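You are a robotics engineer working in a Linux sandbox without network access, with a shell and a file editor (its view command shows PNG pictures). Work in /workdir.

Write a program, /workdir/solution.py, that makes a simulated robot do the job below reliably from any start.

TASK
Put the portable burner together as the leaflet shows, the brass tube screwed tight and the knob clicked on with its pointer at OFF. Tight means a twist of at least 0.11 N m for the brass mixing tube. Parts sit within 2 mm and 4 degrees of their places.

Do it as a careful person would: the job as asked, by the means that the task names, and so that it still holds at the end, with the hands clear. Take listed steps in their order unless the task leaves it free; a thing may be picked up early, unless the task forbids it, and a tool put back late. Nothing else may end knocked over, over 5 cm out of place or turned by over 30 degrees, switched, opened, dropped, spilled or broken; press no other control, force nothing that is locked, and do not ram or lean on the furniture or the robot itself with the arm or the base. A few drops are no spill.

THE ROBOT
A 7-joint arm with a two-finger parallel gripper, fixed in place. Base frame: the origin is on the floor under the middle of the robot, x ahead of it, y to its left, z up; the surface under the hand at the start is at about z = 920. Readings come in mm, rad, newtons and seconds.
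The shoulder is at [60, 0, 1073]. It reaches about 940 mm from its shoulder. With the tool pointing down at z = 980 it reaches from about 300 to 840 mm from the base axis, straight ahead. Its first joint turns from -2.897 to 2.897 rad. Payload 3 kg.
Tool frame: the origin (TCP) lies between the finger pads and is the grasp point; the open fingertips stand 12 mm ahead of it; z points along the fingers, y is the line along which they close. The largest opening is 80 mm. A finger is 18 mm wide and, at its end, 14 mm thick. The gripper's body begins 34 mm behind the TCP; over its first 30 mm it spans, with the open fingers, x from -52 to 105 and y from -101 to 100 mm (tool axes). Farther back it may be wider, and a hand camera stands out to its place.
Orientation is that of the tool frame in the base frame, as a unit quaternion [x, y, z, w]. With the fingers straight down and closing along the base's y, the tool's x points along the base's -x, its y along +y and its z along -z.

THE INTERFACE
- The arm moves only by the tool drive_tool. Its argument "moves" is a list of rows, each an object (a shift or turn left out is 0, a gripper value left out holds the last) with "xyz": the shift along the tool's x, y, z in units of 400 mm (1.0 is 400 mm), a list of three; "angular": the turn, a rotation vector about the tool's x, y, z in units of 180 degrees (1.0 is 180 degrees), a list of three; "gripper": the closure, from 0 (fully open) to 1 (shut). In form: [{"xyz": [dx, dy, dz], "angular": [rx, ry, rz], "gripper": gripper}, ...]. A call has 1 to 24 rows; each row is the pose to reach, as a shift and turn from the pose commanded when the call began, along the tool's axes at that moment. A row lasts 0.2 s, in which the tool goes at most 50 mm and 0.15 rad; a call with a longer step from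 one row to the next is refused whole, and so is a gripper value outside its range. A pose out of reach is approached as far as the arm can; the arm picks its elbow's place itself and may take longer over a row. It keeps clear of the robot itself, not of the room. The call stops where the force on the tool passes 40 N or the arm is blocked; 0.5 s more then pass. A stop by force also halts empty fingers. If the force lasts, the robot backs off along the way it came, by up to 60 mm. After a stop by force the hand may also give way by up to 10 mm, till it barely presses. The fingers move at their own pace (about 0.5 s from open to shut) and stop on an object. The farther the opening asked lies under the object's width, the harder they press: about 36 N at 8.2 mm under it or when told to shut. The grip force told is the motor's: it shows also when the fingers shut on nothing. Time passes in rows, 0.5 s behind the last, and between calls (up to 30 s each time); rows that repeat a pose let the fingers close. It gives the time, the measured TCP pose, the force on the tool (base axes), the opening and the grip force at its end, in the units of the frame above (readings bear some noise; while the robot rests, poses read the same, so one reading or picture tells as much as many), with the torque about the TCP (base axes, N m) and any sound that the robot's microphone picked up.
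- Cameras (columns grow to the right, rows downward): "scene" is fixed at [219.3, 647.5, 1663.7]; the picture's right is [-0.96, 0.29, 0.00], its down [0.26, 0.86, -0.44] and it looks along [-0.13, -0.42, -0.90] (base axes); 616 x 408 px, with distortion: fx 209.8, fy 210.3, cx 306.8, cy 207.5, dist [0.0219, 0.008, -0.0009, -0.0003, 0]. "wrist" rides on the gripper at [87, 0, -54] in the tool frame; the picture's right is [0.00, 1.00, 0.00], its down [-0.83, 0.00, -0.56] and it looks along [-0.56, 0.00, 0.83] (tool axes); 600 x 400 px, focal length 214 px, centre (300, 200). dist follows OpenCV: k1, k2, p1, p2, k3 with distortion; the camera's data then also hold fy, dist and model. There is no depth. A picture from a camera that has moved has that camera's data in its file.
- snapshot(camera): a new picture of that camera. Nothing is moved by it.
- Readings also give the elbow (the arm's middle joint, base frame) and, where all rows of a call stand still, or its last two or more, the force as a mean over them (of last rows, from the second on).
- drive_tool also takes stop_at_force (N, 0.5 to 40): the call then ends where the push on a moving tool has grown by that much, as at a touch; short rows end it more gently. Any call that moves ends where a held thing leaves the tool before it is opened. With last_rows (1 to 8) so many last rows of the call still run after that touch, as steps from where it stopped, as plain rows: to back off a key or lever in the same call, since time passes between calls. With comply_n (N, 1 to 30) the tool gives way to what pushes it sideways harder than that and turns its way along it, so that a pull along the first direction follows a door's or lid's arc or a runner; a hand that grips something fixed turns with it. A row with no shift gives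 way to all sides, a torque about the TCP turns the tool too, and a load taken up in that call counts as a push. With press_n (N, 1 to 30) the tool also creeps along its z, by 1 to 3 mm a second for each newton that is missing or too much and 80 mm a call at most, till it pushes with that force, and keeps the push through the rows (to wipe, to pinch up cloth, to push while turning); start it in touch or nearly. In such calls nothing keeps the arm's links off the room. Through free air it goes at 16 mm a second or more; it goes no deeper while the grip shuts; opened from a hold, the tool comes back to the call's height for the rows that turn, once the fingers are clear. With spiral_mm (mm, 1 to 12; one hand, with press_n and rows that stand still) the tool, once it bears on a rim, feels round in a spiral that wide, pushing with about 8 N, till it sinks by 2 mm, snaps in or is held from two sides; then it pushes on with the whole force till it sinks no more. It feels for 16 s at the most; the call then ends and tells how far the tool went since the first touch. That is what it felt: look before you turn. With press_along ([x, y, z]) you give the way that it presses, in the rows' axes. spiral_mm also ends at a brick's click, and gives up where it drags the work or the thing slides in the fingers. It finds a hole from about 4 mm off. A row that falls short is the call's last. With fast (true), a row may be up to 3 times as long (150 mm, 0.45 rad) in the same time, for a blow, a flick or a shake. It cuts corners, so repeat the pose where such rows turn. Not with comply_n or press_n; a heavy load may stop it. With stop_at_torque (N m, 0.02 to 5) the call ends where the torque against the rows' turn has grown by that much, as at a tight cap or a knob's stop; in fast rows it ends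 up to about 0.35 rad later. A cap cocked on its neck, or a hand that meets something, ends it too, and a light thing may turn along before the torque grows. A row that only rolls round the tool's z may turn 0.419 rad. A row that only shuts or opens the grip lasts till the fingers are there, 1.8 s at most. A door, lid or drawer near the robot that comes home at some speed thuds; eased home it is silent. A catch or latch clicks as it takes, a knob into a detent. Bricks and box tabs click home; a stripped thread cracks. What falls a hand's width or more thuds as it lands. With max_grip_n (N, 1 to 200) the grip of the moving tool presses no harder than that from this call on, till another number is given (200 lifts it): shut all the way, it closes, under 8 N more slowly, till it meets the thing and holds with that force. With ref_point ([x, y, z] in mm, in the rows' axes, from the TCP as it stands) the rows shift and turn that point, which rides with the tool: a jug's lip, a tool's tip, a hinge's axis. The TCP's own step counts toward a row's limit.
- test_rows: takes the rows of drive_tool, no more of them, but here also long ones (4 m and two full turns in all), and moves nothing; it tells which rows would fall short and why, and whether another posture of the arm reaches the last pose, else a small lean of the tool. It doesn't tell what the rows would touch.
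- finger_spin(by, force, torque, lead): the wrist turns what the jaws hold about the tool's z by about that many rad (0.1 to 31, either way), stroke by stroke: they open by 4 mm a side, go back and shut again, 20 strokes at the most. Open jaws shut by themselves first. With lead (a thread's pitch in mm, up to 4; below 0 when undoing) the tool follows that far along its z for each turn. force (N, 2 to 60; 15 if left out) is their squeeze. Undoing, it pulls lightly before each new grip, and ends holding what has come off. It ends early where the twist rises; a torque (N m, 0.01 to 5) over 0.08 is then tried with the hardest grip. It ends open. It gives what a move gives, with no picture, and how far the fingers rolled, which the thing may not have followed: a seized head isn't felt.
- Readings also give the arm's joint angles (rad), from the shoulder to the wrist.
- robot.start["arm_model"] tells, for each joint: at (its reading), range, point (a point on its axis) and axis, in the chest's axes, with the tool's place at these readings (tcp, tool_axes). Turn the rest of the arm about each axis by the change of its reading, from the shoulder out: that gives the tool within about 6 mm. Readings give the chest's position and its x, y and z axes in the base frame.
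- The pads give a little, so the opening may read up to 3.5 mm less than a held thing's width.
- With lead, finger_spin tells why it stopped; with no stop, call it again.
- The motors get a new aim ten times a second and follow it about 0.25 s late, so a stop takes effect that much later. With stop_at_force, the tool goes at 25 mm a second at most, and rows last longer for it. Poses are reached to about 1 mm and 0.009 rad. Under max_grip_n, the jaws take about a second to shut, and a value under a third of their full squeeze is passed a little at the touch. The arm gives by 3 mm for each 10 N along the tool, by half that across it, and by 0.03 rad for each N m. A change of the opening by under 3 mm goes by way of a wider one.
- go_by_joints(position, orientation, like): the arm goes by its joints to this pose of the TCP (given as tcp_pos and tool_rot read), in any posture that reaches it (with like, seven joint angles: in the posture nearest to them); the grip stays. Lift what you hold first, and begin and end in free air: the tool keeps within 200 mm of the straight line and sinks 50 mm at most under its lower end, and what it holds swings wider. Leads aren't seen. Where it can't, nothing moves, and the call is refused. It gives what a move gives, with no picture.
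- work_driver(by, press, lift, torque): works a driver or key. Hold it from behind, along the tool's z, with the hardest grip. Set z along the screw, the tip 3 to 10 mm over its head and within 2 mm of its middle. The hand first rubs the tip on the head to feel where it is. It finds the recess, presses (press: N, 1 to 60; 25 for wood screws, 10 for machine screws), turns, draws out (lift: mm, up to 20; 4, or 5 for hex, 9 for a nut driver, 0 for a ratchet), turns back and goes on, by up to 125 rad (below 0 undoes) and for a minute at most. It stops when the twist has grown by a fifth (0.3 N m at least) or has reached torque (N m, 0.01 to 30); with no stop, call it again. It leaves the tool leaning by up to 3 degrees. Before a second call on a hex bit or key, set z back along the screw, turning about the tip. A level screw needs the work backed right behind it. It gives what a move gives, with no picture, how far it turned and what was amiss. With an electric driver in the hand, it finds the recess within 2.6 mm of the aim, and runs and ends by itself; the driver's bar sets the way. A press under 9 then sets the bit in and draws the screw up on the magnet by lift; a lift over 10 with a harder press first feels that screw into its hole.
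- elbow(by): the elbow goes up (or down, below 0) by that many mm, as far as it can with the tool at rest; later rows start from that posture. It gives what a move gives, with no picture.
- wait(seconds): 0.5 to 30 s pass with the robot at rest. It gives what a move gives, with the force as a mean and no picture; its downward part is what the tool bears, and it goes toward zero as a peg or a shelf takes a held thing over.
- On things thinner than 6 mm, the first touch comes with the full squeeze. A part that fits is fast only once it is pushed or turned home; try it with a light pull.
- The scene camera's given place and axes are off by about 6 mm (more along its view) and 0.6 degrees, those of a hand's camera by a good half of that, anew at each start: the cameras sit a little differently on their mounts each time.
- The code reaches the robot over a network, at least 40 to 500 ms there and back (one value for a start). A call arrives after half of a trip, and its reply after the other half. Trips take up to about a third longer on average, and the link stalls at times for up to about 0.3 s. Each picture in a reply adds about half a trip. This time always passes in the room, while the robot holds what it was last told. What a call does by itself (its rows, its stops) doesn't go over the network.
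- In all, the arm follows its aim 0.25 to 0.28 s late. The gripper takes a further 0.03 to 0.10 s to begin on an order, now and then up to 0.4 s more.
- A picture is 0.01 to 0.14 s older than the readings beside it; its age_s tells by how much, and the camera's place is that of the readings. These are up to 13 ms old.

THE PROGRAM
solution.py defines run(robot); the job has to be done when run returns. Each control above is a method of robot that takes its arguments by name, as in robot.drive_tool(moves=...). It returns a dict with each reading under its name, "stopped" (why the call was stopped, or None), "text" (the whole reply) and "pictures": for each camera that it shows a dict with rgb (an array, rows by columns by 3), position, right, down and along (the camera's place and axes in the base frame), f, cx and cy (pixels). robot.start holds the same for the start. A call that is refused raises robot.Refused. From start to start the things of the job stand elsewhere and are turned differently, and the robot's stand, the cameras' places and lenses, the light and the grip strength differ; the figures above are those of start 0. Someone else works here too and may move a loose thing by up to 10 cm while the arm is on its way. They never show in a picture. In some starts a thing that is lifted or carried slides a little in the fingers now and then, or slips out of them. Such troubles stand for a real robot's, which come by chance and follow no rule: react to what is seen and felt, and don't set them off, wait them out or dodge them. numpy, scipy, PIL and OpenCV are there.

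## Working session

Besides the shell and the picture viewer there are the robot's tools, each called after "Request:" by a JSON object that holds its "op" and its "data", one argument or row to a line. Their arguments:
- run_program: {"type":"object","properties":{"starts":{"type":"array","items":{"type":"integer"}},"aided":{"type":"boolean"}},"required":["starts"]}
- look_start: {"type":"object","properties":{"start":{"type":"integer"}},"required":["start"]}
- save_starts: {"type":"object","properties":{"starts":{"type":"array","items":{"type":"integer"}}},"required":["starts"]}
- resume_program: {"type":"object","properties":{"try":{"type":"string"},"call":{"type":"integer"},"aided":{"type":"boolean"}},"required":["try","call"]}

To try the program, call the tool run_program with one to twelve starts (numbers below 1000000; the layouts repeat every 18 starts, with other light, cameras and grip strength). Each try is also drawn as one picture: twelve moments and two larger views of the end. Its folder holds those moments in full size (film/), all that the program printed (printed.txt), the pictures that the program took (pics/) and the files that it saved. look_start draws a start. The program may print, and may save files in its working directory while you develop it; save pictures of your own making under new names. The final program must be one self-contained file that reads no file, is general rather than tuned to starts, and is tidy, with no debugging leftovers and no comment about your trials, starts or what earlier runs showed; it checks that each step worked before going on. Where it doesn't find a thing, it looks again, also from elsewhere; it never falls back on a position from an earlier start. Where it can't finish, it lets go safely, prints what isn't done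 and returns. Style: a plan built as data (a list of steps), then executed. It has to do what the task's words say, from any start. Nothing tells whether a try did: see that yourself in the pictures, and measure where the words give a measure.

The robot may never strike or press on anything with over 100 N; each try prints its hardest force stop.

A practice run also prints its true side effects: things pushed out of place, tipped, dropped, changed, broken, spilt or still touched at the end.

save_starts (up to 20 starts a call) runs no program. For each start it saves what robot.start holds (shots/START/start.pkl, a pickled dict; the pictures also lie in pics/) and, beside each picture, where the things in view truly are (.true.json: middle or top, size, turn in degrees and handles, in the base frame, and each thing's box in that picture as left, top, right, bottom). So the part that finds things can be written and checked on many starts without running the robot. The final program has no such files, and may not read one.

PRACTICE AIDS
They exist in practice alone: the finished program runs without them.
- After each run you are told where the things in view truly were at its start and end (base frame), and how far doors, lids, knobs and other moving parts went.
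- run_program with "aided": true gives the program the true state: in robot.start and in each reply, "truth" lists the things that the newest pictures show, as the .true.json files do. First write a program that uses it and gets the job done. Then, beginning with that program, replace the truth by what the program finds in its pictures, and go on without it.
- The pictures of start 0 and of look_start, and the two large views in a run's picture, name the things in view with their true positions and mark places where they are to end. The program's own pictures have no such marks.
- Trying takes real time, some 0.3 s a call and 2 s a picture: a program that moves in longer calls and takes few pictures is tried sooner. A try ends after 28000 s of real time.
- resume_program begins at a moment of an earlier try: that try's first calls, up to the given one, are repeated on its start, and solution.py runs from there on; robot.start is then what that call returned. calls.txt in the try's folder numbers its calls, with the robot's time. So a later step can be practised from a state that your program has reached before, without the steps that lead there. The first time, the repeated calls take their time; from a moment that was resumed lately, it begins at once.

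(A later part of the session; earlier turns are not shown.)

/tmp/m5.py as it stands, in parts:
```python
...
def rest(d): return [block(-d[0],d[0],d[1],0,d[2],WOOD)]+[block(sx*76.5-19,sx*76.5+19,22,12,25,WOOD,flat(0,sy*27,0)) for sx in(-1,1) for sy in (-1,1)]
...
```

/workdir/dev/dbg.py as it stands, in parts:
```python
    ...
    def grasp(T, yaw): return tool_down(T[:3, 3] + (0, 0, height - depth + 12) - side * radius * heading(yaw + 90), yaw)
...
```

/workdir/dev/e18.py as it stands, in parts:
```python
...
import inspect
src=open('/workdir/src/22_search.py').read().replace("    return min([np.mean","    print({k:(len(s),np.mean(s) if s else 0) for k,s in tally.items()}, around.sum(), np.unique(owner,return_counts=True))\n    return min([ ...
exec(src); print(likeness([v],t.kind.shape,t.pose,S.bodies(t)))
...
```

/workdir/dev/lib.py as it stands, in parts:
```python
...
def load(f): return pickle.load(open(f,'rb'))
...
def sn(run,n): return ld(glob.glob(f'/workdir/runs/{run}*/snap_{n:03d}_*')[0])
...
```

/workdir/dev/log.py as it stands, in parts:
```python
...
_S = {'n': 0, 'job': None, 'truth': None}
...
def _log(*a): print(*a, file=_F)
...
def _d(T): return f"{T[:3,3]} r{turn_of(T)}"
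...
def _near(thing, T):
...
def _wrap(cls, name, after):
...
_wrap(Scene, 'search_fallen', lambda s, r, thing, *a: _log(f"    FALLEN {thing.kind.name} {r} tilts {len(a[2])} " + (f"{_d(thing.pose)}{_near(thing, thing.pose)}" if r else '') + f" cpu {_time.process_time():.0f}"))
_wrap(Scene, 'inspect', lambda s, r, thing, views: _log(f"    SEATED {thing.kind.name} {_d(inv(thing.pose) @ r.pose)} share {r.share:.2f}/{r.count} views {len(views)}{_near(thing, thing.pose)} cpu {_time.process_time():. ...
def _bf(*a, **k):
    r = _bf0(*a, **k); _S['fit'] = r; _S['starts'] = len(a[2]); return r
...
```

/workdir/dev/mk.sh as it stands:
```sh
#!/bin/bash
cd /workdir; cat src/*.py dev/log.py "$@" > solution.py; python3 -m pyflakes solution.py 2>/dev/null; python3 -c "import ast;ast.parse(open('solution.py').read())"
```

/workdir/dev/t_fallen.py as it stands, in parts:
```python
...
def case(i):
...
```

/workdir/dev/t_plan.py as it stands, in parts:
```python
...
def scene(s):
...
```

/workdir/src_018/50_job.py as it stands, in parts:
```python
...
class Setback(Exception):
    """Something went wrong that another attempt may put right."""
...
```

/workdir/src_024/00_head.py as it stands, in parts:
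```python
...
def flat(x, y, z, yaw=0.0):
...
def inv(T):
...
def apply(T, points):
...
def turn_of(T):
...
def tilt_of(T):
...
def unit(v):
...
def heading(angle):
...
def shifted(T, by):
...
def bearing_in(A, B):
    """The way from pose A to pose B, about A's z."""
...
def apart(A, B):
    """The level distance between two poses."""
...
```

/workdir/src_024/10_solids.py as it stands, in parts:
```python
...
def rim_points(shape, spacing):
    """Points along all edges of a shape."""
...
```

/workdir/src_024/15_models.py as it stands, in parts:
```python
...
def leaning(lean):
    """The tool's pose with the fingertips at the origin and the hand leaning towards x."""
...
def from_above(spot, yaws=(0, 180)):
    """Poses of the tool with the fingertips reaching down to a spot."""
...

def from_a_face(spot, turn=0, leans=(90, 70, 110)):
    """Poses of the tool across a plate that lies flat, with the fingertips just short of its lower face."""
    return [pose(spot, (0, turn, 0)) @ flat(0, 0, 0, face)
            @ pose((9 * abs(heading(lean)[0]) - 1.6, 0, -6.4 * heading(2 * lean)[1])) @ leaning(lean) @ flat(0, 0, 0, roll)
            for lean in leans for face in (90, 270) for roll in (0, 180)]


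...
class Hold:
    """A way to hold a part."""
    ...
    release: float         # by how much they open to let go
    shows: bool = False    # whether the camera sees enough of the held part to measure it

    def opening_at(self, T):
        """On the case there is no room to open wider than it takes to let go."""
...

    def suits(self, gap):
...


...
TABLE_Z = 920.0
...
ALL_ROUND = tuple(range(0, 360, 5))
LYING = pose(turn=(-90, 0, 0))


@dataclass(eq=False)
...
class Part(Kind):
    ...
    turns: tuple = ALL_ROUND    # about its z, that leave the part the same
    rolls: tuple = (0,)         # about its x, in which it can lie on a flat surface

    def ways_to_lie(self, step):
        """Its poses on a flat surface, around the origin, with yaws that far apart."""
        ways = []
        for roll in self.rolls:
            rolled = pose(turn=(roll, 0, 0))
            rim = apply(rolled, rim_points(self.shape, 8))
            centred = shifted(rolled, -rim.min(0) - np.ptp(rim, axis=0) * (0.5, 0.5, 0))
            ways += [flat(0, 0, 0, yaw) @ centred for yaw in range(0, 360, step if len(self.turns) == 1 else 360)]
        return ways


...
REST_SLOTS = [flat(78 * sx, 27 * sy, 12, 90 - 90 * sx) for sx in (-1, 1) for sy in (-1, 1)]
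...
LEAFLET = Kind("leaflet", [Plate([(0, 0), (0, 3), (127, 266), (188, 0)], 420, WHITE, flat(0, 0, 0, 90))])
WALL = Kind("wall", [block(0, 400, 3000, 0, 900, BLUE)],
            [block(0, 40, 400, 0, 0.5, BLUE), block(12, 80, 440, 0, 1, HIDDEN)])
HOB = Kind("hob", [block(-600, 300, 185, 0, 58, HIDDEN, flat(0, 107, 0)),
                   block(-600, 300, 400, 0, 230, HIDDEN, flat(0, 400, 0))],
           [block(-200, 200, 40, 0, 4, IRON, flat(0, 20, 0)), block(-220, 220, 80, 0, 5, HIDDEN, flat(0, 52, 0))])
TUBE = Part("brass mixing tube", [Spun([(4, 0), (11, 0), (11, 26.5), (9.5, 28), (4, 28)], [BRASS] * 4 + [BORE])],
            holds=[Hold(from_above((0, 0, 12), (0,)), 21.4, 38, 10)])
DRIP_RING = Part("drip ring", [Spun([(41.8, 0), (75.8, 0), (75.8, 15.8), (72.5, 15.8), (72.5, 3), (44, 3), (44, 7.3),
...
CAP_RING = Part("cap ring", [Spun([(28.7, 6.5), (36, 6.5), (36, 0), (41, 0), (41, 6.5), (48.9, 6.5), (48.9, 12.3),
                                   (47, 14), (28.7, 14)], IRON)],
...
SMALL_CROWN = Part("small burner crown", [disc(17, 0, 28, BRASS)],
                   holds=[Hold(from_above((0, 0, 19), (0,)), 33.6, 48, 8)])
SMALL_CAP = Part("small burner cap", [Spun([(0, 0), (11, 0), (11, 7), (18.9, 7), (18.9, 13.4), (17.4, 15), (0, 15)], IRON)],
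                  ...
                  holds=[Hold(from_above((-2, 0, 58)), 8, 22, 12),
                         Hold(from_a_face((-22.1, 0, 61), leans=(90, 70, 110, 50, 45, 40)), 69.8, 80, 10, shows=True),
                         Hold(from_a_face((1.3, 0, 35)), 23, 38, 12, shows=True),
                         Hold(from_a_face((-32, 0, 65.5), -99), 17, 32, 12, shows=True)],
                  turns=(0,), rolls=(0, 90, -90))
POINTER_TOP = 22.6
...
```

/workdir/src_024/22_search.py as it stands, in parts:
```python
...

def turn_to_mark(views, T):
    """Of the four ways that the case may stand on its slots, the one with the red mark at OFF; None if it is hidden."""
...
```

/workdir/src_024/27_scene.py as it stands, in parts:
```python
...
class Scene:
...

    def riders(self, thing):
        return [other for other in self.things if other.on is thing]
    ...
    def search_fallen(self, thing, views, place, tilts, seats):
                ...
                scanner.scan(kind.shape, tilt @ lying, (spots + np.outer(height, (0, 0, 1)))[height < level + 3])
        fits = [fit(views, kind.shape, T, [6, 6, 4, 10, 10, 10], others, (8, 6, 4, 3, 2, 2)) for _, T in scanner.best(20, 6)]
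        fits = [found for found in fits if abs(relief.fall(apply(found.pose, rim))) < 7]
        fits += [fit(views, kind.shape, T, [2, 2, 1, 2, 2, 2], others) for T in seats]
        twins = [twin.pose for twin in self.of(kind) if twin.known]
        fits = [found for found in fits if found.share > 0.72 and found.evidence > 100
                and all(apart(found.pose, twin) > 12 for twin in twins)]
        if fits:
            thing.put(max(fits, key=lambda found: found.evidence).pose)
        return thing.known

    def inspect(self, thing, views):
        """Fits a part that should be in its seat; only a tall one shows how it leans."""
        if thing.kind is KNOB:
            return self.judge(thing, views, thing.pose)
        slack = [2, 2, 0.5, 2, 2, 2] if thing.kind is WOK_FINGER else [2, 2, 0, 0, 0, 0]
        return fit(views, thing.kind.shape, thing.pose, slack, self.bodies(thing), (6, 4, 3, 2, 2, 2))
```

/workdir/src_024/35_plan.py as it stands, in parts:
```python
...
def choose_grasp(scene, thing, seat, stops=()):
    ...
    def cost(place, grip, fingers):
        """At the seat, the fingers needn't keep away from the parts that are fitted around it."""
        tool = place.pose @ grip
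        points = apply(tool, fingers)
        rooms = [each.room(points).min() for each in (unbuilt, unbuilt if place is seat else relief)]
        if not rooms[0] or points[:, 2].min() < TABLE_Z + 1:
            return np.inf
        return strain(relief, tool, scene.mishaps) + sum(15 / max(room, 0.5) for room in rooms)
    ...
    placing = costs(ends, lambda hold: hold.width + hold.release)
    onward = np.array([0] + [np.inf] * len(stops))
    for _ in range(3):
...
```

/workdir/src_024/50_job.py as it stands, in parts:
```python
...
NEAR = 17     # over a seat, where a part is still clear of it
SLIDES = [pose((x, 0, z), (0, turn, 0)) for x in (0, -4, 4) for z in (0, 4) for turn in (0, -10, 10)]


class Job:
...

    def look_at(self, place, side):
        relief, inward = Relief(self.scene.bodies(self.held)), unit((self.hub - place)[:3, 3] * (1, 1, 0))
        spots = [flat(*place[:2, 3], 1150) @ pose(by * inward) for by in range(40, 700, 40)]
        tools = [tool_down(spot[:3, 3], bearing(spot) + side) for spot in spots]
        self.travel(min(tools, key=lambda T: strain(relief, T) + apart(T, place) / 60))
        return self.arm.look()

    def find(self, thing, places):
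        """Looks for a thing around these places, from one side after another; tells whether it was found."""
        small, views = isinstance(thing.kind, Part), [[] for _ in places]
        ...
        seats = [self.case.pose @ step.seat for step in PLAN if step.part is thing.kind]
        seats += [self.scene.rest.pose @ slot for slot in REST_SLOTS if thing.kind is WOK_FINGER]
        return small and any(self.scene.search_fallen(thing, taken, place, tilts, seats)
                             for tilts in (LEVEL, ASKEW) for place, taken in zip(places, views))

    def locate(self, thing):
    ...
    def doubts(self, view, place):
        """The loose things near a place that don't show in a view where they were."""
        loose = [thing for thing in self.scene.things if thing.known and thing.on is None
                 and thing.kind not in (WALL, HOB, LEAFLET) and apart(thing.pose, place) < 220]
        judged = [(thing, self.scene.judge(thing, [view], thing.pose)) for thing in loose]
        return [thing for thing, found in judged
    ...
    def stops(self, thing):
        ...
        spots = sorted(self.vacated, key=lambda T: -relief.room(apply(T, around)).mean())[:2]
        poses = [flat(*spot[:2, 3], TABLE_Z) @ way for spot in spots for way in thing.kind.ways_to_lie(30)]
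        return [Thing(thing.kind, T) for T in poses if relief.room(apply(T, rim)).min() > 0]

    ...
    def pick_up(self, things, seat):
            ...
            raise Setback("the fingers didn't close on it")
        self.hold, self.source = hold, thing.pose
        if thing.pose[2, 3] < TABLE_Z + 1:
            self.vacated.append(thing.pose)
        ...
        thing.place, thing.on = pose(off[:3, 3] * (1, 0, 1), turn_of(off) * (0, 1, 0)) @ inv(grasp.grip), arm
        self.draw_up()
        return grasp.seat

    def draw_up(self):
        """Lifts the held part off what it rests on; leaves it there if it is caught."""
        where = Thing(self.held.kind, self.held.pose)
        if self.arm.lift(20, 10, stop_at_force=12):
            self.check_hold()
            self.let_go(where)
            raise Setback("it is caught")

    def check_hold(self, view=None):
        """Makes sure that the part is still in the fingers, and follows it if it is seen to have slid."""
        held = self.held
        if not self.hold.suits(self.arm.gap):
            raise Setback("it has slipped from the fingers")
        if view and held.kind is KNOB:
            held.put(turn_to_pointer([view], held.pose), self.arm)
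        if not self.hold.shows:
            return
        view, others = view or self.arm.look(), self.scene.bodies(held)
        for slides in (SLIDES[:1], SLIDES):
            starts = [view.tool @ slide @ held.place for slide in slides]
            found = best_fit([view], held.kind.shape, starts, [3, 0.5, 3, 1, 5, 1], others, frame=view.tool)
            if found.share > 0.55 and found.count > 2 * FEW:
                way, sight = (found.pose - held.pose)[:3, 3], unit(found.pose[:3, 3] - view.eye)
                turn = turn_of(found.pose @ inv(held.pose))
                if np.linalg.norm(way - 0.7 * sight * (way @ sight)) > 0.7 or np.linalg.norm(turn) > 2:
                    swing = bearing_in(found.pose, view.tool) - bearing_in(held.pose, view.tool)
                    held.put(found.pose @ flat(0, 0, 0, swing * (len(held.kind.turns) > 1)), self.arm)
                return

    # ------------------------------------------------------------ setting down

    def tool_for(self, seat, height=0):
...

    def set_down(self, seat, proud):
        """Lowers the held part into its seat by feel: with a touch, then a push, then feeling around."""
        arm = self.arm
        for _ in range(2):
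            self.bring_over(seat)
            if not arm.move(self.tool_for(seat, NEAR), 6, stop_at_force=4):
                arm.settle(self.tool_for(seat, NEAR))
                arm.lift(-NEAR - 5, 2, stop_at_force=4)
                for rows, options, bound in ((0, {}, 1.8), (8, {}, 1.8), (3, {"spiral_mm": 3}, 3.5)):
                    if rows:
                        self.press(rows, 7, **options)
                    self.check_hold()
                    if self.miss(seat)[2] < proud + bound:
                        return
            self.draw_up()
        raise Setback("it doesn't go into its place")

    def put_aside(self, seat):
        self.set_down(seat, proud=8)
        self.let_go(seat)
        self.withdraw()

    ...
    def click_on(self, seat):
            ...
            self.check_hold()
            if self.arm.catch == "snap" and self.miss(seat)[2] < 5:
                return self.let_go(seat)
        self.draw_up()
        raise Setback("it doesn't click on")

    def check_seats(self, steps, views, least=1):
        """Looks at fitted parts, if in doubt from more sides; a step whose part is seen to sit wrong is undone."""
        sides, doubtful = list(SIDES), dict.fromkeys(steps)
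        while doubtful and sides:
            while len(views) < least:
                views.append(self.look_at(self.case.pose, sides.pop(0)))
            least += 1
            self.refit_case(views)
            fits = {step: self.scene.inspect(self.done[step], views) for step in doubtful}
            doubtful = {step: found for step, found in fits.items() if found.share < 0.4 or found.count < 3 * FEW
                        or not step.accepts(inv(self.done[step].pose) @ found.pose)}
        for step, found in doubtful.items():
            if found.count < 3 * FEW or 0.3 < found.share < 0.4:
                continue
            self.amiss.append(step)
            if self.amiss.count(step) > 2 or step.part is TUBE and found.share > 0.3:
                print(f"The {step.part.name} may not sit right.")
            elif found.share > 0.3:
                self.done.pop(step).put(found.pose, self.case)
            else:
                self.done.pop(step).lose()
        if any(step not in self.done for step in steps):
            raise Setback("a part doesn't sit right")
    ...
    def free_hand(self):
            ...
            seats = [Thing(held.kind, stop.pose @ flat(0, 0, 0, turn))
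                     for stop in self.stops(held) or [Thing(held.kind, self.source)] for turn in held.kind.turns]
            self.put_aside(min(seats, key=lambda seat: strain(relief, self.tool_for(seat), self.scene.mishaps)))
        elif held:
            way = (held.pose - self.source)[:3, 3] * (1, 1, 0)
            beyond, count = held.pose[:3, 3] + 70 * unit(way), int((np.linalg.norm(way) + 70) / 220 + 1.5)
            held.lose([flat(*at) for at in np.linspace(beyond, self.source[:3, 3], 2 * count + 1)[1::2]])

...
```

```bash
cd /workdir && python - <<'E'
import re
def sub(f, a, b):
    s=open(f).read(); assert s.count(a)==1,(f,a,s.count(a)); open(f,'w').write(s.replace(a,b))
f='src/15_models.py'
sub(f,'''def from_a_face(spot, turn=0, leans=(90, 70, 110)):
    """Poses of the tool across a plate that lies flat, with the fingertips just short of its lower face."""
    return [pose(spot, (0, turn, 0)) @ flat(0, 0, 0, face)
            @ pose((9 * abs(heading(lean)[0]) - 1.6, 0, -6.4 * heading(2 * lean)[1])) @ leaning(lean) @ flat(0, 0, 0, roll)
            for lean in leans for face in (90, 270) for roll in (0, 180)]
''','''def from_aside(spot, turn=0, leans=(90, 70, 110), depth=1.6, faces=(90, 270)):
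    """Poses of the tool across a part that lies on its side, with the fingertips that deep past a spot."""
    return [pose(spot, (0, turn, 0)) @ flat(0, 0, 0, face)
            @ pose((9 * abs(heading(lean)[0]) - depth, 0, -6.4 * heading(2 * lean)[1])) @ leaning(lean) @ flat(0, 0, 0, roll)
            for lean in leans for face in faces for roll in (0, 180)]
''')
s=open(f).read().replace('from_a_face(','from_aside('); open(f,'w').write(s)
sub(f,'''    shows: bool = False    # whether the camera sees enough of the held part to measure it
''','''    shows: bool = False    # whether the camera sees enough of the held part to measure it
    final: bool = True     # whether the part can be fitted while held so
''')
sub(f,'''LYING = pose(turn=(-90, 0, 0))
''','''LYING = pose(turn=(-90, 0, 0))
RIGHTING = (90, 70, 110, 50, 45, 40)    # the leans of a hold that takes a part up from its side and stands it upright
''')
sub(f,'''    rolls: tuple = (0,)         # about its x, in which it can lie on a flat surface

    def ways_to_lie(self, step):
        """Its poses on a flat surface, around the origin, with yaws that far apart."""
        ways = []
        for roll in self.rolls:
            rolled = pose(turn=(roll, 0, 0))
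            rim = apply(rolled, rim_points(self.shape, 8))
            centred = shifted(rolled, -rim.min(0) - np.ptp(rim, axis=0) * (0.5, 0.5, 0))
            ways += [flat(0, 0, 0, yaw) @ centred for yaw in range(0, 360, step if len(self.turns) == 1 else 360)]
        return ways
''','''    tumbles: tuple = ()         # the turns after which it can also rest on a flat surface

    def ways_to_lie(self, step):
        """Its poses on a flat surface, around the origin, with yaws that far apart."""
        ways = []
        for tumble in ((0, 0, 0), *self.tumbles):
            rim = apply(pose(turn=tumble), rim_points(self.shape, 8))
            centred = pose(-rim.min(0) - np.ptp(rim, axis=0) * (0.5, 0.5, 0), tumble)
            yaws = range(0, 360, step if any(tumble) or len(self.turns) == 1 else 360)
            ways += [flat(0, 0, 0, yaw) @ centred for yaw in yaws]
        return ways
''')
sub(f,'''            holds=[Hold(from_above((0, 0, 12), (0,)), 21.4, 38, 10)])''','''            holds=[Hold(from_above((0, 0, 12), (0,)), 21.4, 38, 10),
                   Hold(from_aside((0, 0, 16), 0, (*RIGHTING, 135), 8.5, (90,)), 21.4, 38, 10, final=False)],
            tumbles=((90, 0, 0),))''')
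sub(f,'''                   holds=[Hold(from_above((0, 0, 19), (0,)), 33.6, 48, 8)])''','''                   holds=[Hold(from_above((0, 0, 19), (0,)), 33.6, 48, 8),
                          Hold(from_aside((0, 0, 16), 0, (*RIGHTING, 135), 12, (90,)), 33.6, 48, 8, final=False)],
                   tumbles=((90, 0, 0),))''')
sub(f,'''leans=(90, 70, 110, 50, 45, 40)), 69.8''','''0, RIGHTING), 69.8''')
sub(f,'''turns=(0,), rolls=(0, 90, -90))''','''turns=(0,), tumbles=((90, 0, 0), (-90, 0, 0), (0, -53, 0)))''')

f='src/35_plan.py'
sub(f,'''        tool = place.pose @ grip
        points = apply(tool, fingers)
''','''        tool = place.pose @ grip
        if tool[2, 2] > -0.5:
            return np.inf
        points = apply(tool, fingers)
''')
sub(f,'''    onward = np.array([0]''','''    placing[0, [not hold.final for hold, _ in ways]] = np.inf
    onward = np.array([0]''')

f='src/22_search.py'
s=open(f).read()
s=s.replace('''def turn_to_mark(''','''def turn_to_ribs(views, shape, T):
    """Turns the pose of a brass cylinder end for end, if need be, so that its ribbed end is its top."""
    radius, height = shape[0].a.max(0)

    def ribbing(low):
        total = 0
        for view in views:
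            ways = bearing_in(T, view.camera) + np.arange(-45, 46, 2)
            band = radius * heading(ways) + np.arange(low, low + 4.1)[:, None, None] * (0, 0, 1)
            light = np.log(view.colours(view.pixels(apply(T, band))).mean((0, 2)) + 10)
            total += ndimage.gaussian_filter1d(light, 1.5, order=2, mode="nearest")[4:-4].std()
        return total

    upside_down = ribbing(3) > ribbing(height - 7) * 2 ** T[2, 2]
    return T @ pose((0, 0, height), (180, 0, 0)) if upside_down else T


def turn_to_mark(''')
open(f,'w').write(s)

f='src/27_scene.py'
sub(f,'''        fits = [fit(views, kind.shape, T, [6, 6, 4, 10, 10, 10], others, (8, 6, 4, 3, 2, 2)) for _, T in scanner.best(20, 6)]
        fits = [found for found in fits if abs(relief.fall(apply(found.pose, rim))) < 7]
        fits += [fit(views, kind.shape, T, [2, 2, 1, 2, 2, 2], others) for T in seats]
        twins = [twin.pose for twin in self.of(kind) if twin.known]
        fits = [found for found in fits if found.share > 0.72 and found.evidence > 100
                and all(apart(found.pose, twin) > 12 for twin in twins)]
        if fits:
            thing.put(max(fits, key=lambda found: found.evidence).pose)
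        return thing.known
''','''        fits = [fit(views, kind.shape, T, *LOOSELY, others=others) for _, T in scanner.best(20, 6)]
        fits = [found for found in fits if abs(relief.fall(apply(found.pose, rim))) < 7]
        fits += [fit(views, kind.shape, T, [2, 2, 1, 2, 2, 2], others) for T in seats]
        fits += [fit(views, kind.shape, T @ tip, *LOOSELY, others=others) for T in seats for tip in TIPPED if kind is WOK_FINGER]
        twins = [twin.pose for twin in self.of(kind) if twin.known]
        best = 8 * FEW
        for found in sorted(fits, key=lambda found: -found.evidence):
            if found.share > 0.72 and all(apart(found.pose, twin) > 12 for twin in twins):
                gain = self.gain(thing, views, found)
                if gain > best:
                    best = gain
                    thing.put(found.pose)
        return thing.known
''')
E
export OMP_NUM_THREADS=1 OPENBLAS_NUM_THREADS=1; python - <<'E'
exec(open('/workdir/dev/lib.py').read())
T=load('dev/lean41.pkl'); d=sn('024_start41',157); S=d['scene']
for sl in REST_SLOTS:
    o=inv(S.rest.pose@sl)@T; print(o[:3,3],turn_of(o))
E
```

```text
[10.57  0.06  9.51] [  0.04 -51.32  -0.27]
[10.57 54.06  9.51] [  0.04 -51.32  -0.27]
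[-166.57   -0.06    9.51] [ 77.83   0.06 162.02]
[-166.57  -54.06    9.51] [ 77.83   0.06 162.02]
```

```bash
cd /workdir && python - <<'E'
def sub(f, a, b):
    s=open(f).read(); assert s.count(a)==1,(f,a,s.count(a)); open(f,'w').write(s.replace(a,b))
f='src/27_scene.py'
sub(f,'''        fits = [fit(views, kind.shape, T, *LOOSELY, others=others) for _, T in scanner.best(20, 6)]
''','''        fits = [fit(views, kind.shape, T, [6, 6, 4, 10, 10, 10], others, (8, 6, 4, 3, 2, 2)) for _, T in scanner.best(20, 6)]
''')
sub(f,'''        fits += [fit(views, kind.shape, T, [2, 2, 1, 2, 2, 2], others) for T in seats]
        fits += [fit(views, kind.shape, T @ tip, *LOOSELY, others=others) for T in seats for tip in TIPPED if kind is WOK_FINGER]
        twins = [twin.pose for twin in self.of(kind) if twin.known]
        best = 8 * FEW
        for found in sorted(fits, key=lambda found: -found.evidence):
            if found.share > 0.72 and all(apart(found.pose, twin) > 12 for twin in twins):
                gain = self.gain(thing, views, found)
                if gain > best:
                    best = gain
                    thing.put(found.pose)
        return thing.known
''','''        fits += [fit(views, kind.shape, T, [2, 2, 1, 2, 2, 2], others, (8, 6, 4, 3, 2, 2)) for T in seats]
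        twins, best = [twin.pose for twin in self.of(kind) if twin.known], 6 * FEW
        for found in fits:
            if found.share > 0.7 and all(apart(found.pose, twin) > 12 for twin in twins):
                if (gain := self.gain(thing, views, found)) > best:
                    best = gain
                    thing.put(found.pose)
        return thing.known

    def gain(self, thing, views, found):
        """The evidence for a part's fit, less the evidence that it would take from the known things by hiding them."""
        total = found.evidence
        for other in self.loose_or_fitted(found.pose, 130):
            if other is not thing:
                others = self.bodies(thing, other)
                for sign, bodies in ((-1, others), (1, others + [(thing.kind.shape, found.pose)])):
                    total += sign * fit(views, other.kind.shape, other.pose, [1, 1, 0, 0, 0, 0], bodies, (2, 2)).evidence
        return total

    def examine(self, thing, views):
        """Tells from near views whether a brass cylinder stands or lies, and which of its ends is the top."""
        shape = thing.kind.shape
        rim = apply(thing.pose, rim_points(shape, 8))
        starts = [thing.pose] + [flat(*rim.mean(0)[:2], rim[:, 2].min()) @ way for way in thing.kind.ways_to_lie(20)]
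        found = best_fit(views, shape, starts, [3, 3, 0, 0, 0, 10], self.bodies(thing), reaches=(8, 5, 3, 2, 2))
        thing.put(turn_to_ribs(views, shape, found.pose))
''')
s=open(f).read().replace('loose_or_fitted','around'); open(f,'w').write(s)
sub(f,'''    def riders(self, thing):''','''    def around(self, place, radius):
        """The known things near a place, but for the room's fixtures."""
        return [thing for thing in self.things
                if thing.known and thing.kind not in (WALL, HOB, LEAFLET) and apart(thing.pose, place) < radius]

    def riders(self, thing):''')

f='src/50_job.py'
sub(f,'''SLIDES = [pose((x, 0, z), (0, turn, 0)) for x in (0, -4, 4) for z in (0, 4) for turn in (0, -10, 10)]
''','''SLIDES = [pose((x, 0, z), (0, turn, 0)) for x in (0, -4, 4) for z in (0, 4) for turn in (0, -10, 10)]    # in the fingers
TIPS = [pose((x, 0, z), (0, turn, 0)) for x, z, turn in ((0, 0, 0), (3, 4, -20), (-3, 4, 20), (10, 10, -51))]    # in a slot
''')
sub(f,'''    def look_at(self, place, side):
        relief, inward = Relief(self.scene.bodies(self.held)), unit((self.hub - place)[:3, 3] * (1, 1, 0))
        spots = [flat(*place[:2, 3], 1150) @ pose(by * inward) for by in range(40, 700, 40)]
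''','''    def look_at(self, place, side, z=1150):
        relief, inward = Relief(self.scene.bodies(self.held)), unit((self.hub - place)[:3, 3] * (1, 1, 0))
        spots = [flat(*place[:2, 3], z + rise) @ pose(by * inward) for by in range(40, 700, 40) for rise in (0, 60)]
''')
sub(f,'''        self.travel(min(tools, key=lambda T: strain(relief, T) + apart(T, place) / 60))
        return self.arm.look()

    def find(self, thing, places):
''','''        self.travel(min(tools, key=lambda T: strain(relief, T) + apart(T, place) / 60 + (T[2, 3] - z) / 15))
        return self.arm.look()

    def spot(self, thing, places):
''')
sub(f,'''        seats += [self.scene.rest.pose @ slot for slot in REST_SLOTS if thing.kind is WOK_FINGER]
        return small and any(self.scene.search_fallen(thing, taken, place, tilts, seats)
                             for tilts in (LEVEL, ASKEW) for place, taken in zip(places, views))
''','''        if thing.kind is WOK_FINGER:
            seats = [slot @ tip for slot in seats + [self.scene.rest.pose @ slot for slot in REST_SLOTS] for tip in TIPS]
        return small and any(self.scene.search_fallen(thing, taken, place, tilts, seats)
                             for tilts in (LEVEL, ASKEW) for place, taken in zip(places, views))

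    def find(self, thing, places):
        """Spots a thing; one whose outline is much the same whichever way it lies is then looked at from near."""
        if self.spot(thing, places) and thing.kind in (TUBE, SMALL_CROWN):
            self.scene.examine(thing, [self.look_at(thing.pose, side, thing.pose[2, 3] + 90) for side in SIDES])
        return thing.known
''')
sub(f,'''        loose = [thing for thing in self.scene.things if thing.known and thing.on is None
                 and thing.kind not in (WALL, HOB, LEAFLET) and apart(thing.pose, place) < 220]
        judged''','''        loose = [thing for thing in self.scene.around(place, 220) if thing.on is None]
        judged''')
sub(f,'''        poses = [flat(*spot[:2, 3], TABLE_Z) @ way for spot in spots for way in thing.kind.ways_to_lie(30)]
''','''        steady = [way for way in thing.kind.ways_to_lie(30) if abs(way[2, :3]).max() > 0.99]
        poses = [flat(*spot[:2, 3], TABLE_Z) @ way for spot in spots for way in steady]
''')
sub(f,'''    def draw_up(self):
        """Lifts the held part off what it rests on; leaves it there if it is caught."""
        where = Thing(self.held.kind, self.held.pose)
        if self.arm.lift(20, 10, stop_at_force=12):
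            self.check_hold()
            self.let_go(where)
            raise Setback("it is caught")
''','''    def draw_up(self):
        """Lifts the held part off what it rests on, unless it is caught there; tells whether it came."""
        caught = self.arm.lift(20, 10, stop_at_force=12)
        if caught:
            self.check_hold()
        return not caught
''')
sub(f,'''        self.draw_up()
        return grasp.seat
''','''        if not self.draw_up():
            self.let_go(source)
            raise Setback("it is caught")
        return grasp.seat
''')
sub(f,'''        self.hold, self.source = hold, thing.pose
''','''        self.hold, self.source = hold, copy(thing)
''')
s=open(f).read()
s=s.replace('self.let_go(source)','self.let_go(self.source)')
open(f,'w').write(s)
sub(f,'''        held = self.held
        if not self.hold.suits(self.arm.gap):
            raise Setback("it has slipped from the fingers")
        if view and held.kind is KNOB:
            held.put(turn_to_pointer([view], held.pose), self.arm)
        if not self.hold.shows:
            return
        view, others = view or self.arm.look(), self.scene.bodies(held)
''','''        if not self.hold.suits(self.arm.gap):
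            raise Setback("it has slipped from the fingers")
        if self.hold.shows:
            self.follow_slide(view or self.arm.look())
        elif view and self.held.kind is not WOK_FINGER:
            self.follow_sag(view)

    def follow_sag(self, view):
        """Of a small part in the fingers the camera can tell how low it hangs, and where a pointer points."""
        held = self.held
        T = turn_to_pointer([view], held.pose) if held.kind is KNOB else held.pose
        starts = [shifted(T, (0, 0, -sag)) for sag in (0, 4, 8, 12)]
        found = best_fit([view], held.kind.shape, starts, [0.3, 0.3, 3, 0, 0, 0], self.scene.bodies(held), reaches=(4, 3, 2, 2))
        sag = (T - found.pose)[2, 3]
        held.put(shifted(T, (0, 0, -sag * (sag > 2.5 and found.evidence > FEW))), self.arm)

    def follow_slide(self, view):
        """A large part is fitted anew between the pads."""
        held, others = self.held, self.scene.bodies(self.held)
''')
sub(f,'''    def set_down(self, seat, proud):
        """Lowers the held part into its seat by feel: with a touch, then a push, then feeling around."""
        arm = self.arm
        for _ in range(2):
            self.bring_over(seat)
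            if not arm.move(self.tool_for(seat, NEAR), 6, stop_at_force=4):
                arm.settle(self.tool_for(seat, NEAR))
                arm.lift(-NEAR - 5, 2, stop_at_force=4)
                for rows, options, bound in ((0, {}, 1.8), (8, {}, 1.8), (3, {"spiral_mm": 3}, 3.5)):
                    if rows:
                        self.press(rows, 7, **options)
                    self.check_hold()
                    if self.miss(seat)[2] < proud + bound:
                        return
            self.draw_up()
        raise Setback("it doesn't go into its place")

    def put_aside(self, seat):
        self.set_down(seat, proud=8)
        self.let_go(seat)
''','''    def touch_down(self, seat):
        """Lowers the held part over a seat till it touches; tells whether it got near."""
        self.bring_over(seat)
        if self.arm.move(self.tool_for(seat, NEAR), 6, stop_at_force=4):
            return False
        self.arm.settle(self.tool_for(seat, NEAR))
        self.arm.lift(-NEAR - 5, 2, stop_at_force=4)
        return True

    def set_down(self, seat, proud):
        """Gets the held part into its seat by feel: with a touch, then a push, then feeling around."""
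        for _ in range(2):
            if self.touch_down(seat):
                for rows, options, bound in ((0, {}, 1.8), (8, {}, 1.8), (3, {"spiral_mm": 3}, 3.5)):
                    if rows:
                        self.press(rows, 7, **options)
                    self.check_hold()
                    if self.miss(seat)[2] < proud + bound:
                        return
            if not self.draw_up():    # the seat has a hold on it
                return
        raise Setback("it doesn't go into its place")

    def put_aside(self, seat):
        self.touch_down(seat)
        self.press(6, 5)
        self.check_hold()
        self.let_go(seat)
''')
sub(f,'''            if self.arm.catch == "snap" and self.miss(seat)[2] < 5:
                return self.let_go(seat)
        self.draw_up()
        raise Setback("it doesn't click on")
''','''            if self.arm.catch == "snap" and self.miss(seat)[2] < 5:
                return self.let_go(seat)
        if not self.draw_up():
            self.let_go(seat)
        raise Setback("it doesn't click on")
''')
sub(f,'''        sides, doubtful = list(SIDES), dict.fromkeys(steps)
        while doubtful and sides:
            while len(views) < least:
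                views.append(self.look_at(self.case.pose, sides.pop(0)))
            least += 1
            self.refit_case(views)
            fits = {step: self.scene.inspect(self.done[step], views) for step in doubtful}
            doubtful = {step: found for step, found in fits.items() if found.share < 0.4 or found.count < 3 * FEW
                        or not step.accepts(inv(self.done[step].pose) @ found.pose)}
        for step, found in doubtful.items():
            if found.count < 3 * FEW or 0.3 < found.share < 0.4:
                continue
            self.amiss.append(step)
            if self.amiss.count(step) > 2 or step.part is TUBE and found.share > 0.3:
                print(f"The {step.part.name} may not sit right.")
            elif found.share > 0.3:
                self.done.pop(step).put(found.pose, self.case)
            else:
                self.done.pop(step).lose()
''','''        sides, doubtful = list(SIDES), dict.fromkeys(steps)
        while doubtful and sides:
            while len(views) < least:
                views.append(self.look_at(self.case.pose, sides.pop(0)))
            least += 1
            self.refit_case(views)
            seen = {step: self.scene.inspect(self.done[step], views) for step in doubtful}
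            doubtful = {step: T for step, T in seen.items() if T is None or not step.accepts(inv(self.done[step].pose) @ T)}
        for step, T in doubtful.items():
            self.amiss.append(step)
            if T is None:
                self.done.pop(step).lose()
            elif self.amiss.count(step) > 2 or step.part is TUBE:
                print(f"The {step.part.name} may not sit right.")
            else:
                self.done.pop(step).put(T, self.case)
''')
sub(f,'''or [Thing(held.kind, self.source)] for turn''','''or [self.source] for turn''')
sub(f,'''            way = (held.pose - self.source)[:3, 3] * (1, 1, 0)''','''            way = (held.pose - self.source.pose)[:3, 3] * (1, 1, 0)''')
sub(f,'''np.linspace(beyond, self.source[:3, 3], 2 * count + 1)''','''np.linspace(beyond, self.source.pose[:3, 3], 2 * count + 1)''')
E
grep -h SEATED runs/02[0-4]*/log.txt | awk '{for(i=1;i<=NF;i++) if($i=="share"){split($(i+1),a,"/"); if(a[2]<60||a[1]<0.46) print}}' | cut -c1-150 | head -50
```

```text
    SEATED small burner cap [1.  0.2 0. ] r[0. 0. 0.] share 0.73/59 views 1 TRUE-me [0.7 0.4 0. ] yaw -166 tilt 0 cpu 159
    SEATED wok support finger [-0.1 -0.1 -0. ] r[ 0.2 -0.2 -0.1] share 0.98/51 views 1 TRUE-me [ 0.6 -0.1  0. ] yaw -0 tilt 0 cpu 190
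    SEATED small burner cap [0.2 0.  0. ] r[0. 0. 0.] share 0.70/57 views 1 TRUE-me [ 0.1 -0.3  0. ] yaw -0 tilt 0 cpu 150
    SEATED small burner cap [ 0.3 -0.3  0. ] r[0. 0. 0.] share 0.63/59 views 1 TRUE-me [ 0.5 -0.5  0. ] yaw -126 tilt 0 cpu 170
    SEATED wok support finger [ 0.2 -0.   0. ] r[ 0.4 -0.1 -0.3] share 0.98/47 views 1 TRUE-me [ 0.4 -0.8  0. ] yaw 0 tilt 0 cpu 208
    SEATED small burner cap [ 0.8 -0.5  0. ] r[0. 0. 0.] share 0.64/59 views 1 TRUE-me [1.4 0.5 0. ] yaw -170 tilt 0 cpu 161
    SEATED wok support finger [ 0.1 -0.1 -0. ] r[ 0.4 -0.3  0.1] share 0.96/53 views 1 TRUE-me [-0.1 -0.5  0. ] yaw 0 tilt 0 cpu 191
    SEATED small burner cap [-1.3  0.8  0. ] r[ 0.  0. -0.] share 0.72/57 views 1 TRUE-me [-0.5 -0.9  0. ] yaw 105 tilt 0 cpu 147
    SEATED wok support finger [ 0.2  0.5 -0. ] r[-0.2  0.   0.1] share 0.95/38 views 1 TRUE-me [0.8 0.4 0. ] yaw 0 tilt 0 cpu 177
    SEATED small burner cap [ 0.1 -1.3  0. ] r[0. 0. 0.] share 0.67/57 views 1 TRUE-me [ 0.9 -1.   0. ] yaw -34 tilt 0 cpu 143
    SEATED wok support finger [ 0.3  0.4 -0. ] r[-0.  -0.  -0.1] share 0.96/57 views 1 TRUE-me [-1.3  1.   0. ] yaw 0 tilt 0 cpu 174
    SEATED small burner crown [1.7 0.2 0. ] r[ 0.  0. -0.] share 0.65/46 views 1 TRUE-me [-0.1  0.8  0. ] yaw 123 tilt 0 cpu 135
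    SEATED small burner cap [0.4 0.5 0. ] r[ 0.  0. -0.] share 0.81/58 views 1 TRUE-me [-0.2 -0.5  0. ] yaw -168 tilt 0 cpu 155
    SEATED wok support finger [ 0.3  0.6 -0. ] r[-0.3 -0.  -0.1] share 0.85/26 views 1 TRUE-me [-1.1  0.2  0. ] yaw -0 tilt 0 cpu 185
    SEATED wok support finger [ 1.2  1.2 -0.1] r[ 0.5 -0.4  0.3] share 0.93/56 views 2 TRUE-me [-1.2  0.2  0. ] yaw -0 tilt 0 cpu 187
    SEATED small burner cap [ 0.1 -0.3  0. ] r[0. 0. 0.] share 0.73/59 views 1 TRUE-me [ 0.1 -0.3  0. ] yaw 147 tilt 0 cpu 182
    SEATED wok support finger [0.3 0.3 0. ] r[0.2 0.  0.2] share 0.98/48 views 1 TRUE-me [-0.6  0.7  0. ] yaw 1 tilt 0 cpu 219
    SEATED small burner cap [-0.3 -0.3  0. ] r[0. 0. 0.] share 0.70/57 views 1 TRUE-me [ 0.4 -0.4  0. ] yaw 82 tilt 0 cpu 175
    SEATED wok support finger [ 0.3  0.6 -0. ] r[ 0.  -0.2 -0.2] share 0.96/50 views 1 TRUE-me [-0.4 -0.2  0. ] yaw 0 tilt 0 cpu 213
    SEATED wok support finger [ 0.4  0.6 -0. ] r[ 0.1 -0.1 -0.3] share 0.96/53 views 1 TRUE-me [-0.8 -0.2  0. ] yaw -0 tilt 0 cpu 183
    SEATED small burner cap [-0.5  0.1  0. ] r[0. 0. 0.] share 0.77/52 views 1 TRUE-me [-0.7  0.5  0. ] yaw -102 tilt 0 cpu 145
    SEATED wok support finger [-0.1  0.2 -0. ] r[-0.  -0.1  0. ] share 0.97/31 views 1 TRUE-me [0.8 0.1 0. ] yaw 0 tilt 0 cpu 170
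    SEATED wok support finger [ 0.3  0.4 -0. ] r[ 0.1 -0.1  0.2] share 0.96/55 views 1 TRUE-me [-0.3  0.   0. ] yaw -0 tilt 0 cpu 581
    SEATED small burner cap [ 1.4 -0.2  0. ] r[ 0.  0. -0.] share 0.34/103 views 2 TRUE-me [ -18.1 -243.5 -100. ] yaw 74 tilt 0 cpu 592
    SEATED wok support finger [-0.9 -1.9  0. ] r[ 1.8 -0.4  0.3] share 0.20/210 views 2 TRUE-me [ 7.7 -0.4 -4. ] yaw -1 tilt 12 cpu 593
    SEATED wok support finger [-0.4 -0.4 -0. ] r[0.3 0.1 0.2] share 0.18/158 views 2 TRUE-me [ -0.6 144.3   0. ] yaw 90 tilt 0 cpu 593
    SEATED small burner cap [ 1.8 -0.7  0. ] r[ 0.  0. -0.] share 0.25/153 views 3 TRUE-me [ -18.2 -243.5 -100. ] yaw 74 tilt 0 cpu 597
    SEATED wok support finger [-2.3 -1.   0. ] r[ 1.1  0.5 -1.6] share 0.22/242 views 3 TRUE-me [ 7.6 -0.4 -4. ] yaw -1 tilt 12 cpu 597
    SEATED wok support finger [-0.2 -0.3 -0. ] r[ 0.3 -0.9  0.6] share 0.18/187 views 3 TRUE-me [ -0.7 144.2   0. ] yaw 90 tilt 0 cpu 598
    SEATED small burner cap [ 0.1 -0.1  0. ] r[0. 0. 0.] share 0.77/57 views 1 TRUE-me [-0.   0.2  0. ] yaw 147 tilt 0 cpu 150
    SEATED wok support finger [ 0.3  0.  -0. ] r[ 0.3  0.  -0.2] share 0.94/54 views 1 TRUE-me [0.7 0.6 0. ] yaw -0 tilt 0 cpu 583
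    SEATED small burner cap [0.1 0.8 0. ] r[0. 0. 0.] share 0.61/59 views 1 TRUE-me [-0.1 -0.3  0. ] yaw -102 tilt 0 cpu 166
    SEATED wok support finger [-0.2 -0.2 -0. ] r[ 0.1 -0.4 -0.2] share 0.94/35 views 1 TRUE-me [-0.6 -0.5  0. ] yaw 0 tilt 0 cpu 557
    SEATED wok support finger [0.2 0.1 0. ] r[-0.2  0.7  0.1] share 0.30/103 views 1 TRUE-me [-2.3  2.4  0. ] yaw 0 tilt 5 cpu 272
    SEATED wok support finger [ 0.2  0.1 -0. ] r[-0.4  0.7 -1.9] share 0.34/184 views 2 TRUE-me [-2.3  2.4  0. ] yaw 0 tilt 5 cpu 275
    SEATED wok support finger [ 1.  -0.4 -0.1] r[-0.7 -0.5 -1.9] share 0.33/288 views 3 TRUE-me [-2.3  2.4  0. ] yaw 0 tilt 5 cpu 278
    SEATED wok support finger [ 0.3 -0.   0. ] r[0.1 0.1 0. ] share 0.95/44 views 1 TRUE-me [-0.1  0.6  0. ] yaw 0 tilt 0 cpu 539
    SEATED wok support finger [ 0.3  0.6 -0. ] r[-0.1  0.7 -1.8] share 0.36/186 views 2 TRUE-me [-2.3  2.4  0. ] yaw 0 tilt 5 cpu 547
    SEATED wok support finger [ 0.4 -0.4 -0. ] r[-0.7  0.6 -2. ] share 0.34/285 views 3 TRUE-me [-2.4  2.4  0. ] yaw 0 tilt 5 cpu 550
    SEATED small burner cap [0.3 0.8 0. ] r[ 0.  0. -0.] share 0.60/58 views 1 TRUE-me [-0.5 -0.3  0. ] yaw -77 tilt 0 cpu 159
    SEATED wok support finger [ 0.3 -0.1  0. ] r[ 0.2 -0.  -0.3] share 0.96/46 views 1 TRUE-me [ 0.7 -0.4  0. ] yaw 0 tilt 0 cpu 739
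    SEATED small burner cap [-0.5  1.   0. ] r[ 0.  0. -0.] share 0.56/59 views 1 TRUE-me [-0.7 -0.1  0. ] yaw -77 tilt 0 cpu 153
    SEATED wok support finger [ 0.5  0.4 -0. ] r[ 0.1 -0.  -0.6] share 0.94/52 views 1 TRUE-me [-0.3  0.2  0. ] yaw 0 tilt 0 cpu 585
    SEATED small burner cap [-0.2 -0.2  0. ] r[0. 0. 0.] share 0.64/59 views 1 TRUE-me [ 0.7 -1.1  0. ] yaw -126 tilt 0 cpu 175
    SEATED wok support finger [ 0.3  0.5 -0. ] r[ 0.  -0.1 -0.2] share 0.94/47 views 1 TRUE-me [-0.4 -0.8  0. ] yaw 0 tilt 0 cpu 566
    SEATED wok support finger [ 0.2  0.2 -0. ] r[-0.1 -0.  -0.9] share 0.98/48 views 1 TRUE-me [0.4 0.2 0. ] yaw -1 tilt 0 cpu 542
    SEATED small burner cap [1.8 0.7 0. ] r[ 0.  0. -0.] share 0.61/49 views 1 TRUE-me [0.4 0.8 0. ] yaw -44 tilt 0 cpu 150
    SEATED small burner crown [ 0.3 -0.1  0. ] r[0. 0. 0.] share 0.44/75 views 1 TRUE-me [ 0.2 -0.4  0. ] yaw 43 tilt 0 cpu 133
    SEATED wok support finger [ 0.1 -0.  -0. ] r[ 0.3 -0.2  0.2] share 0.96/50 views 1 TRUE-me [-0.2 -0.6  0. ] yaw 0 tilt 0 cpu 1580
    SEATED small burner cap [ 0.5 -0.2  0. ] r[ 0.  0. -0.] share 0.57/58 views 1 TRUE-me [ 0.8 -0.1  0. ] yaw -77 tilt 0 cpu 36
```

```bash
cd /workdir && python - <<'E'
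def sub(f, a, b):
    s=open(f).read(); assert s.count(a)==1,(f,a,s.count(a)); open(f,'w').write(s.replace(a,b))
f='src/27_scene.py'
sub(f,'''        """Fits a part that should be in its seat; only a tall one shows how it leans."""
        if thing.kind is KNOB:
            return self.judge(thing, views, thing.pose)
        slack = [2, 2, 0.5, 2, 2, 2] if thing.kind is WOK_FINGER else [2, 2, 0, 0, 0, 0]
        return fit(views, thing.kind.shape, thing.pose, slack, self.bodies(thing), (6, 4, 3, 2, 2, 2))
''','''        """Where a part shows that should be in its seat, or None; only a tall one shows how it leans."""
        if thing.kind is KNOB:
            found = self.judge(thing, views, thing.pose)
        else:
            slack = [2, 2, 0.5, 2, 2, 2] if thing.kind is WOK_FINGER else [2, 2, 0, 0, 0, 0]
            found = fit(views, thing.kind.shape, thing.pose, slack, self.bodies(thing), (6, 4, 3, 2, 2, 2))
        shows = found.count > 3 * FEW and (found.share > SURE or self.gain(thing, views, found) > 0)
        return found.pose if shows else None
''')
f='src/50_job.py'
sub(f,'''            if T is None:
                self.done.pop(step).lose()
            elif self.amiss.count(step) > 2 or step.part is TUBE:
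                print(f"The {step.part.name} may not sit right.")
            else:
''','''            if step.part is TUBE or T is not None and self.amiss.count(step) > 2:
                print(f"The {step.part.name} may not sit right.")
            elif T is None:
                self.done.pop(step).lose()
            else:
''')
f='dev/log.py'
sub(f,'''_wrap(Scene, 'inspect', lambda s, r, thing, views: _log(f"    SEATED {thing.kind.name} {_d(inv(thing.pose) @ r.pose)} share {r.share:.2f}/{r.count} views {len(views)}{_near(thing, thing.pose)} cpu {_time.process_time():.0f}"))
''','''def _fit(*a, **k):
    r = _fit0(*a, **k)
    if _sys._getframe(1).f_code.co_name != 'gain': _S['last'] = r
    return r
_fit0, fit = fit, _fit
_wrap(Scene, 'inspect', lambda s, r, thing, views: _log(f"    SEATED {thing.kind.name} {'ABSENT ' if r is None else ''}{_d(inv(thing.pose) @ _S['last'].pose)} share {_S['last'].share:.2f}/{_S['last'].count} views {len(views)}{_near(thing, thing.pose)} cpu {_time.process_time():.0f}"))
_wrap(Scene, 'gain', lambda s, r, thing, views, found: _log(f"    gain {thing.kind.name} {r:.0f} of {found.evidence:.0f} ({found.share:.2f}) at {found.pose[:3,3]} tilt {tilt_of(found.pose):.0f}"))
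_wrap(Scene, 'examine', lambda s, r, thing, views: _log(f"    EXAMINE {thing.kind.name} mid {apply(thing.pose, (0, 0, 14))} axis {thing.pose[:3,2]*10} share {_S['fit'].share:.2f}/{_S['fit'].count}", [(t['centre'], t['tilt'], t['yaw']) for t in _S['truth'] or [] if t['name'] == thing.kind.name]))
''')
E
cat > dev/t_fallen2.py <<'E'
exec(open('/workdir/dev/lib.py').read())
g0=Scene.gain; G=[]
def g(s,t,v,f):
    r=g0(s,t,v,f); G.append(f"{r:.0f}/{f.evidence:.0f}/{f.share:.2f}@{f.pose[:3,3].round().astype(int).tolist()}t{tilt_of(f.pose):.0f}"); return r
Scene.gain=g
def case(i):
    run,ns,kind=SPECS[i]; D=[sn(run,n) for n in ns]; S=D[-1]['scene']; V=[d['view'] for d in D]
    ts=[t for t in S.of(kind) if t.place is None] or S.of(kind)
    t=ts[0]; place=V[0].tool@pose((-40,0,0)); out=[]
    tr=[(u['centre'],u['tilt']) for u in D[0]['truth'] if u['name']==kind.name and u['tilt']>3 or kind is not WOK_FINGER and u['name']==kind.name]
    seats=[S.case.pose@st.seat for st in PLAN if st.part is kind]
    if kind is WOK_FINGER: seats=[s@tip for s in seats+[S.rest.pose@sl for sl in REST_SLOTS] for tip in TIPS]
    for tilts in (LEVEL,ASKEW):
        t.leads=[1]; t.on=None; G.clear(); t0=time.process_time(); r=S.search_fallen(t,V,place,tilts,seats)
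        out.append(f"[{time.process_time()-t0:.0f}s {r}] "+' '.join(sorted(set(G),key=lambda s:-int(s.split('/')[0]))[:3]))
        if r: break
    return f"{run} {ns[0]} {kind.name[-11:]} {tr}\n    "+'\n    '.join(out)
SPECS=[('024_start8',(112,116,120),CAP_RING),('024_start8',(114,118,122),CAP_RING),('024_start41',(157,159,161),WOK_FINGER),('020_start8',(125,131,137),CAP_RING),('020_start8',(127,133,139),CAP_RING),('020_start50',(243,249,255),WOK_FINGER),('020_start50',(245,251,257),WOK_FINGER),('020_start50',(247,253,259),WOK_FINGER),
 ('024_start3',(153,155,157),SMALL_CROWN)]
from multiprocessing import Pool
with Pool(2) as p:
    for r in p.imap(case,[int(a) for a in sys.argv[1:]] or range(len(SPECS))): print(r,flush=True)
E
export OMP_NUM_THREADS=1 OPENBLAS_NUM_THREADS=1; python dev/t_fallen2.py
```

```text
024_start8 112 cap ring [([563.0, 214.0, 951.0], 38)]
    [7s False] -184/292/0.91@[592, 55, 994]t0 -199/277/0.90@[592, 55, 995]t0 -211/265/0.90@[592, 55, 994]t0
    [6s True] 333/333/0.86@[563, 210, 946]t38 332/332/0.86@[563, 210, 946]t38 -199/277/0.90@[592, 55, 995]t0
024_start8 114 cap ring [([563.0, 214.0, 951.0], 38)]
    [5s False] -40/209/0.89@[592, 54, 993]t1 -124/121/0.74@[592, 55, 995]t1
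    [6s True] 337/337/0.78@[563, 210, 946]t38 334/334/0.78@[563, 210, 947]t38 -124/121/0.74@[592, 55, 995]t1
024_start41 157 port finger [([730.0, -225.0, 950.0], 51)]
    [23s True] 322/317/0.98@[736, -178, 942]t51
020_start8 125 cap ring [([591.0, 59.0, 1013.0], 0)]
    [4s True] 864/207/0.81@[592, 59, 1007]t1 19/19/0.70@[671, 247, 977]t6
020_start8 127 cap ring [([591.0, 59.0, 1013.0], 0)]
    [4s False] 11/11/0.87@[682, 253, 978]t5 8/8/0.79@[680, 380, 978]t2
    [5s False] 
020_start50 243 port finger [([434.0, 203.0, 924.0], 90)]
    [21s True] 358/358/0.96@[465, 239, 924]t89 358/358/0.96@[465, 240, 924]t89 357/357/0.96@[465, 239, 924]t89
020_start50 245 port finger [([434.0, 203.0, 924.0], 90)]
    [22s True] 366/366/0.96@[465, 239, 924]t88 35/35/0.91@[542, 216, 983]t88 26/26/0.77@[608, 348, 982]t90
020_start50 247 port finger [([434.0, 203.0, 924.0], 90)]
    [20s False] 26/26/0.81@[539, 331, 982]t88 26/26/0.81@[538, 336, 982]t87 25/25/0.79@[540, 310, 979]t92
    [72s False] 
024_start3 153 urner crown [([523.0, 262.0, 936.0], 90)]
    [5s True] 118/118/0.80@[530, 271, 936]t88 114/114/0.79@[509, 252, 937]t92 114/114/0.79@[530, 271, 936]t88
```

```bash
cd /workdir && export OMP_NUM_THREADS=1 OPENBLAS_NUM_THREADS=1; python dev/t_plan.py
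```

```text
 0 22/0 15/0 14/0 9/0 8/0 8/0 10/0 9/0 10/0 10/10 10/5 13s
 1 24/10 15/0 14/0 9/0 15/0 8/0 10/0 9/0 10/0 9/0 18/5 12s
 2 24/10 15/0 14/0 9/0 8/0 8/0 10/0 9/0 10/0 9/0 12/5 13s
 3 22/0 15/0 14/0 9/0 8/0 9/5 9/0 10/0 9/0 11/5 21/20 16s
 4 22/0 15/0 14/0 13/15 13/5 15/5 9/0 9/0 10/0 8/0 27/0>10/5 30s
 5 22/5 15/0 14/0 9/0 8/0 8/0 9/0 10/0 10/5 16/15 16/5 12s
 6 23/10 15/0 14/0 12/15 10/5 9/0 9/0 9/0 10/0 8/0 11/10 12s
 7 36/25 15/0 14/0 9/0 11/10 10/0 10/0 9/0 10/0 8/0 12/5 12s
 8 24/10 15/0 14/0 9/0 13/15 9/0 10/0 9/0 10/0 9/0 10/5 13s
 9 23/10 15/0 14/0 9/0 8/0 32/0 9/0 9/0 10/0 8/0 10/5 15s
10 22/0 15/0 14/0 9/0 8/0 9/0 9/0 9/0 10/0 9/5 12/10 15s
11 23/10 15/0 14/0 9/0 8/0 11/10 9/0 9/0 10/0 8/0 11/0 12s
12 26/0 15/0 14/0 9/0 8/0 8/0 10/0 9/0 10/0 12/10 11/0 17s
13 22/0 15/0 14/0 9/0 9/0 9/0 10/0 9/0 10/0 8/0 10/5 12s
14 24/10 15/0 14/0 9/0 8/0 12/5 9/0 9/0 10/0 8/0 15/0 12s
15 23/10 15/0 14/0 9/0 10/15 12/10 10/0 9/0 10/0 9/0 11/5 14s
16 22/0 15/0 14/0 9/0 8/0 12/15 10/0 9/0 10/0 8/0 13/0 12s
17 23/10 15/0 14/0 9/0 8/0 11/10 10/0 9/0 10/0 9/0 27/0>10/5 28s
```

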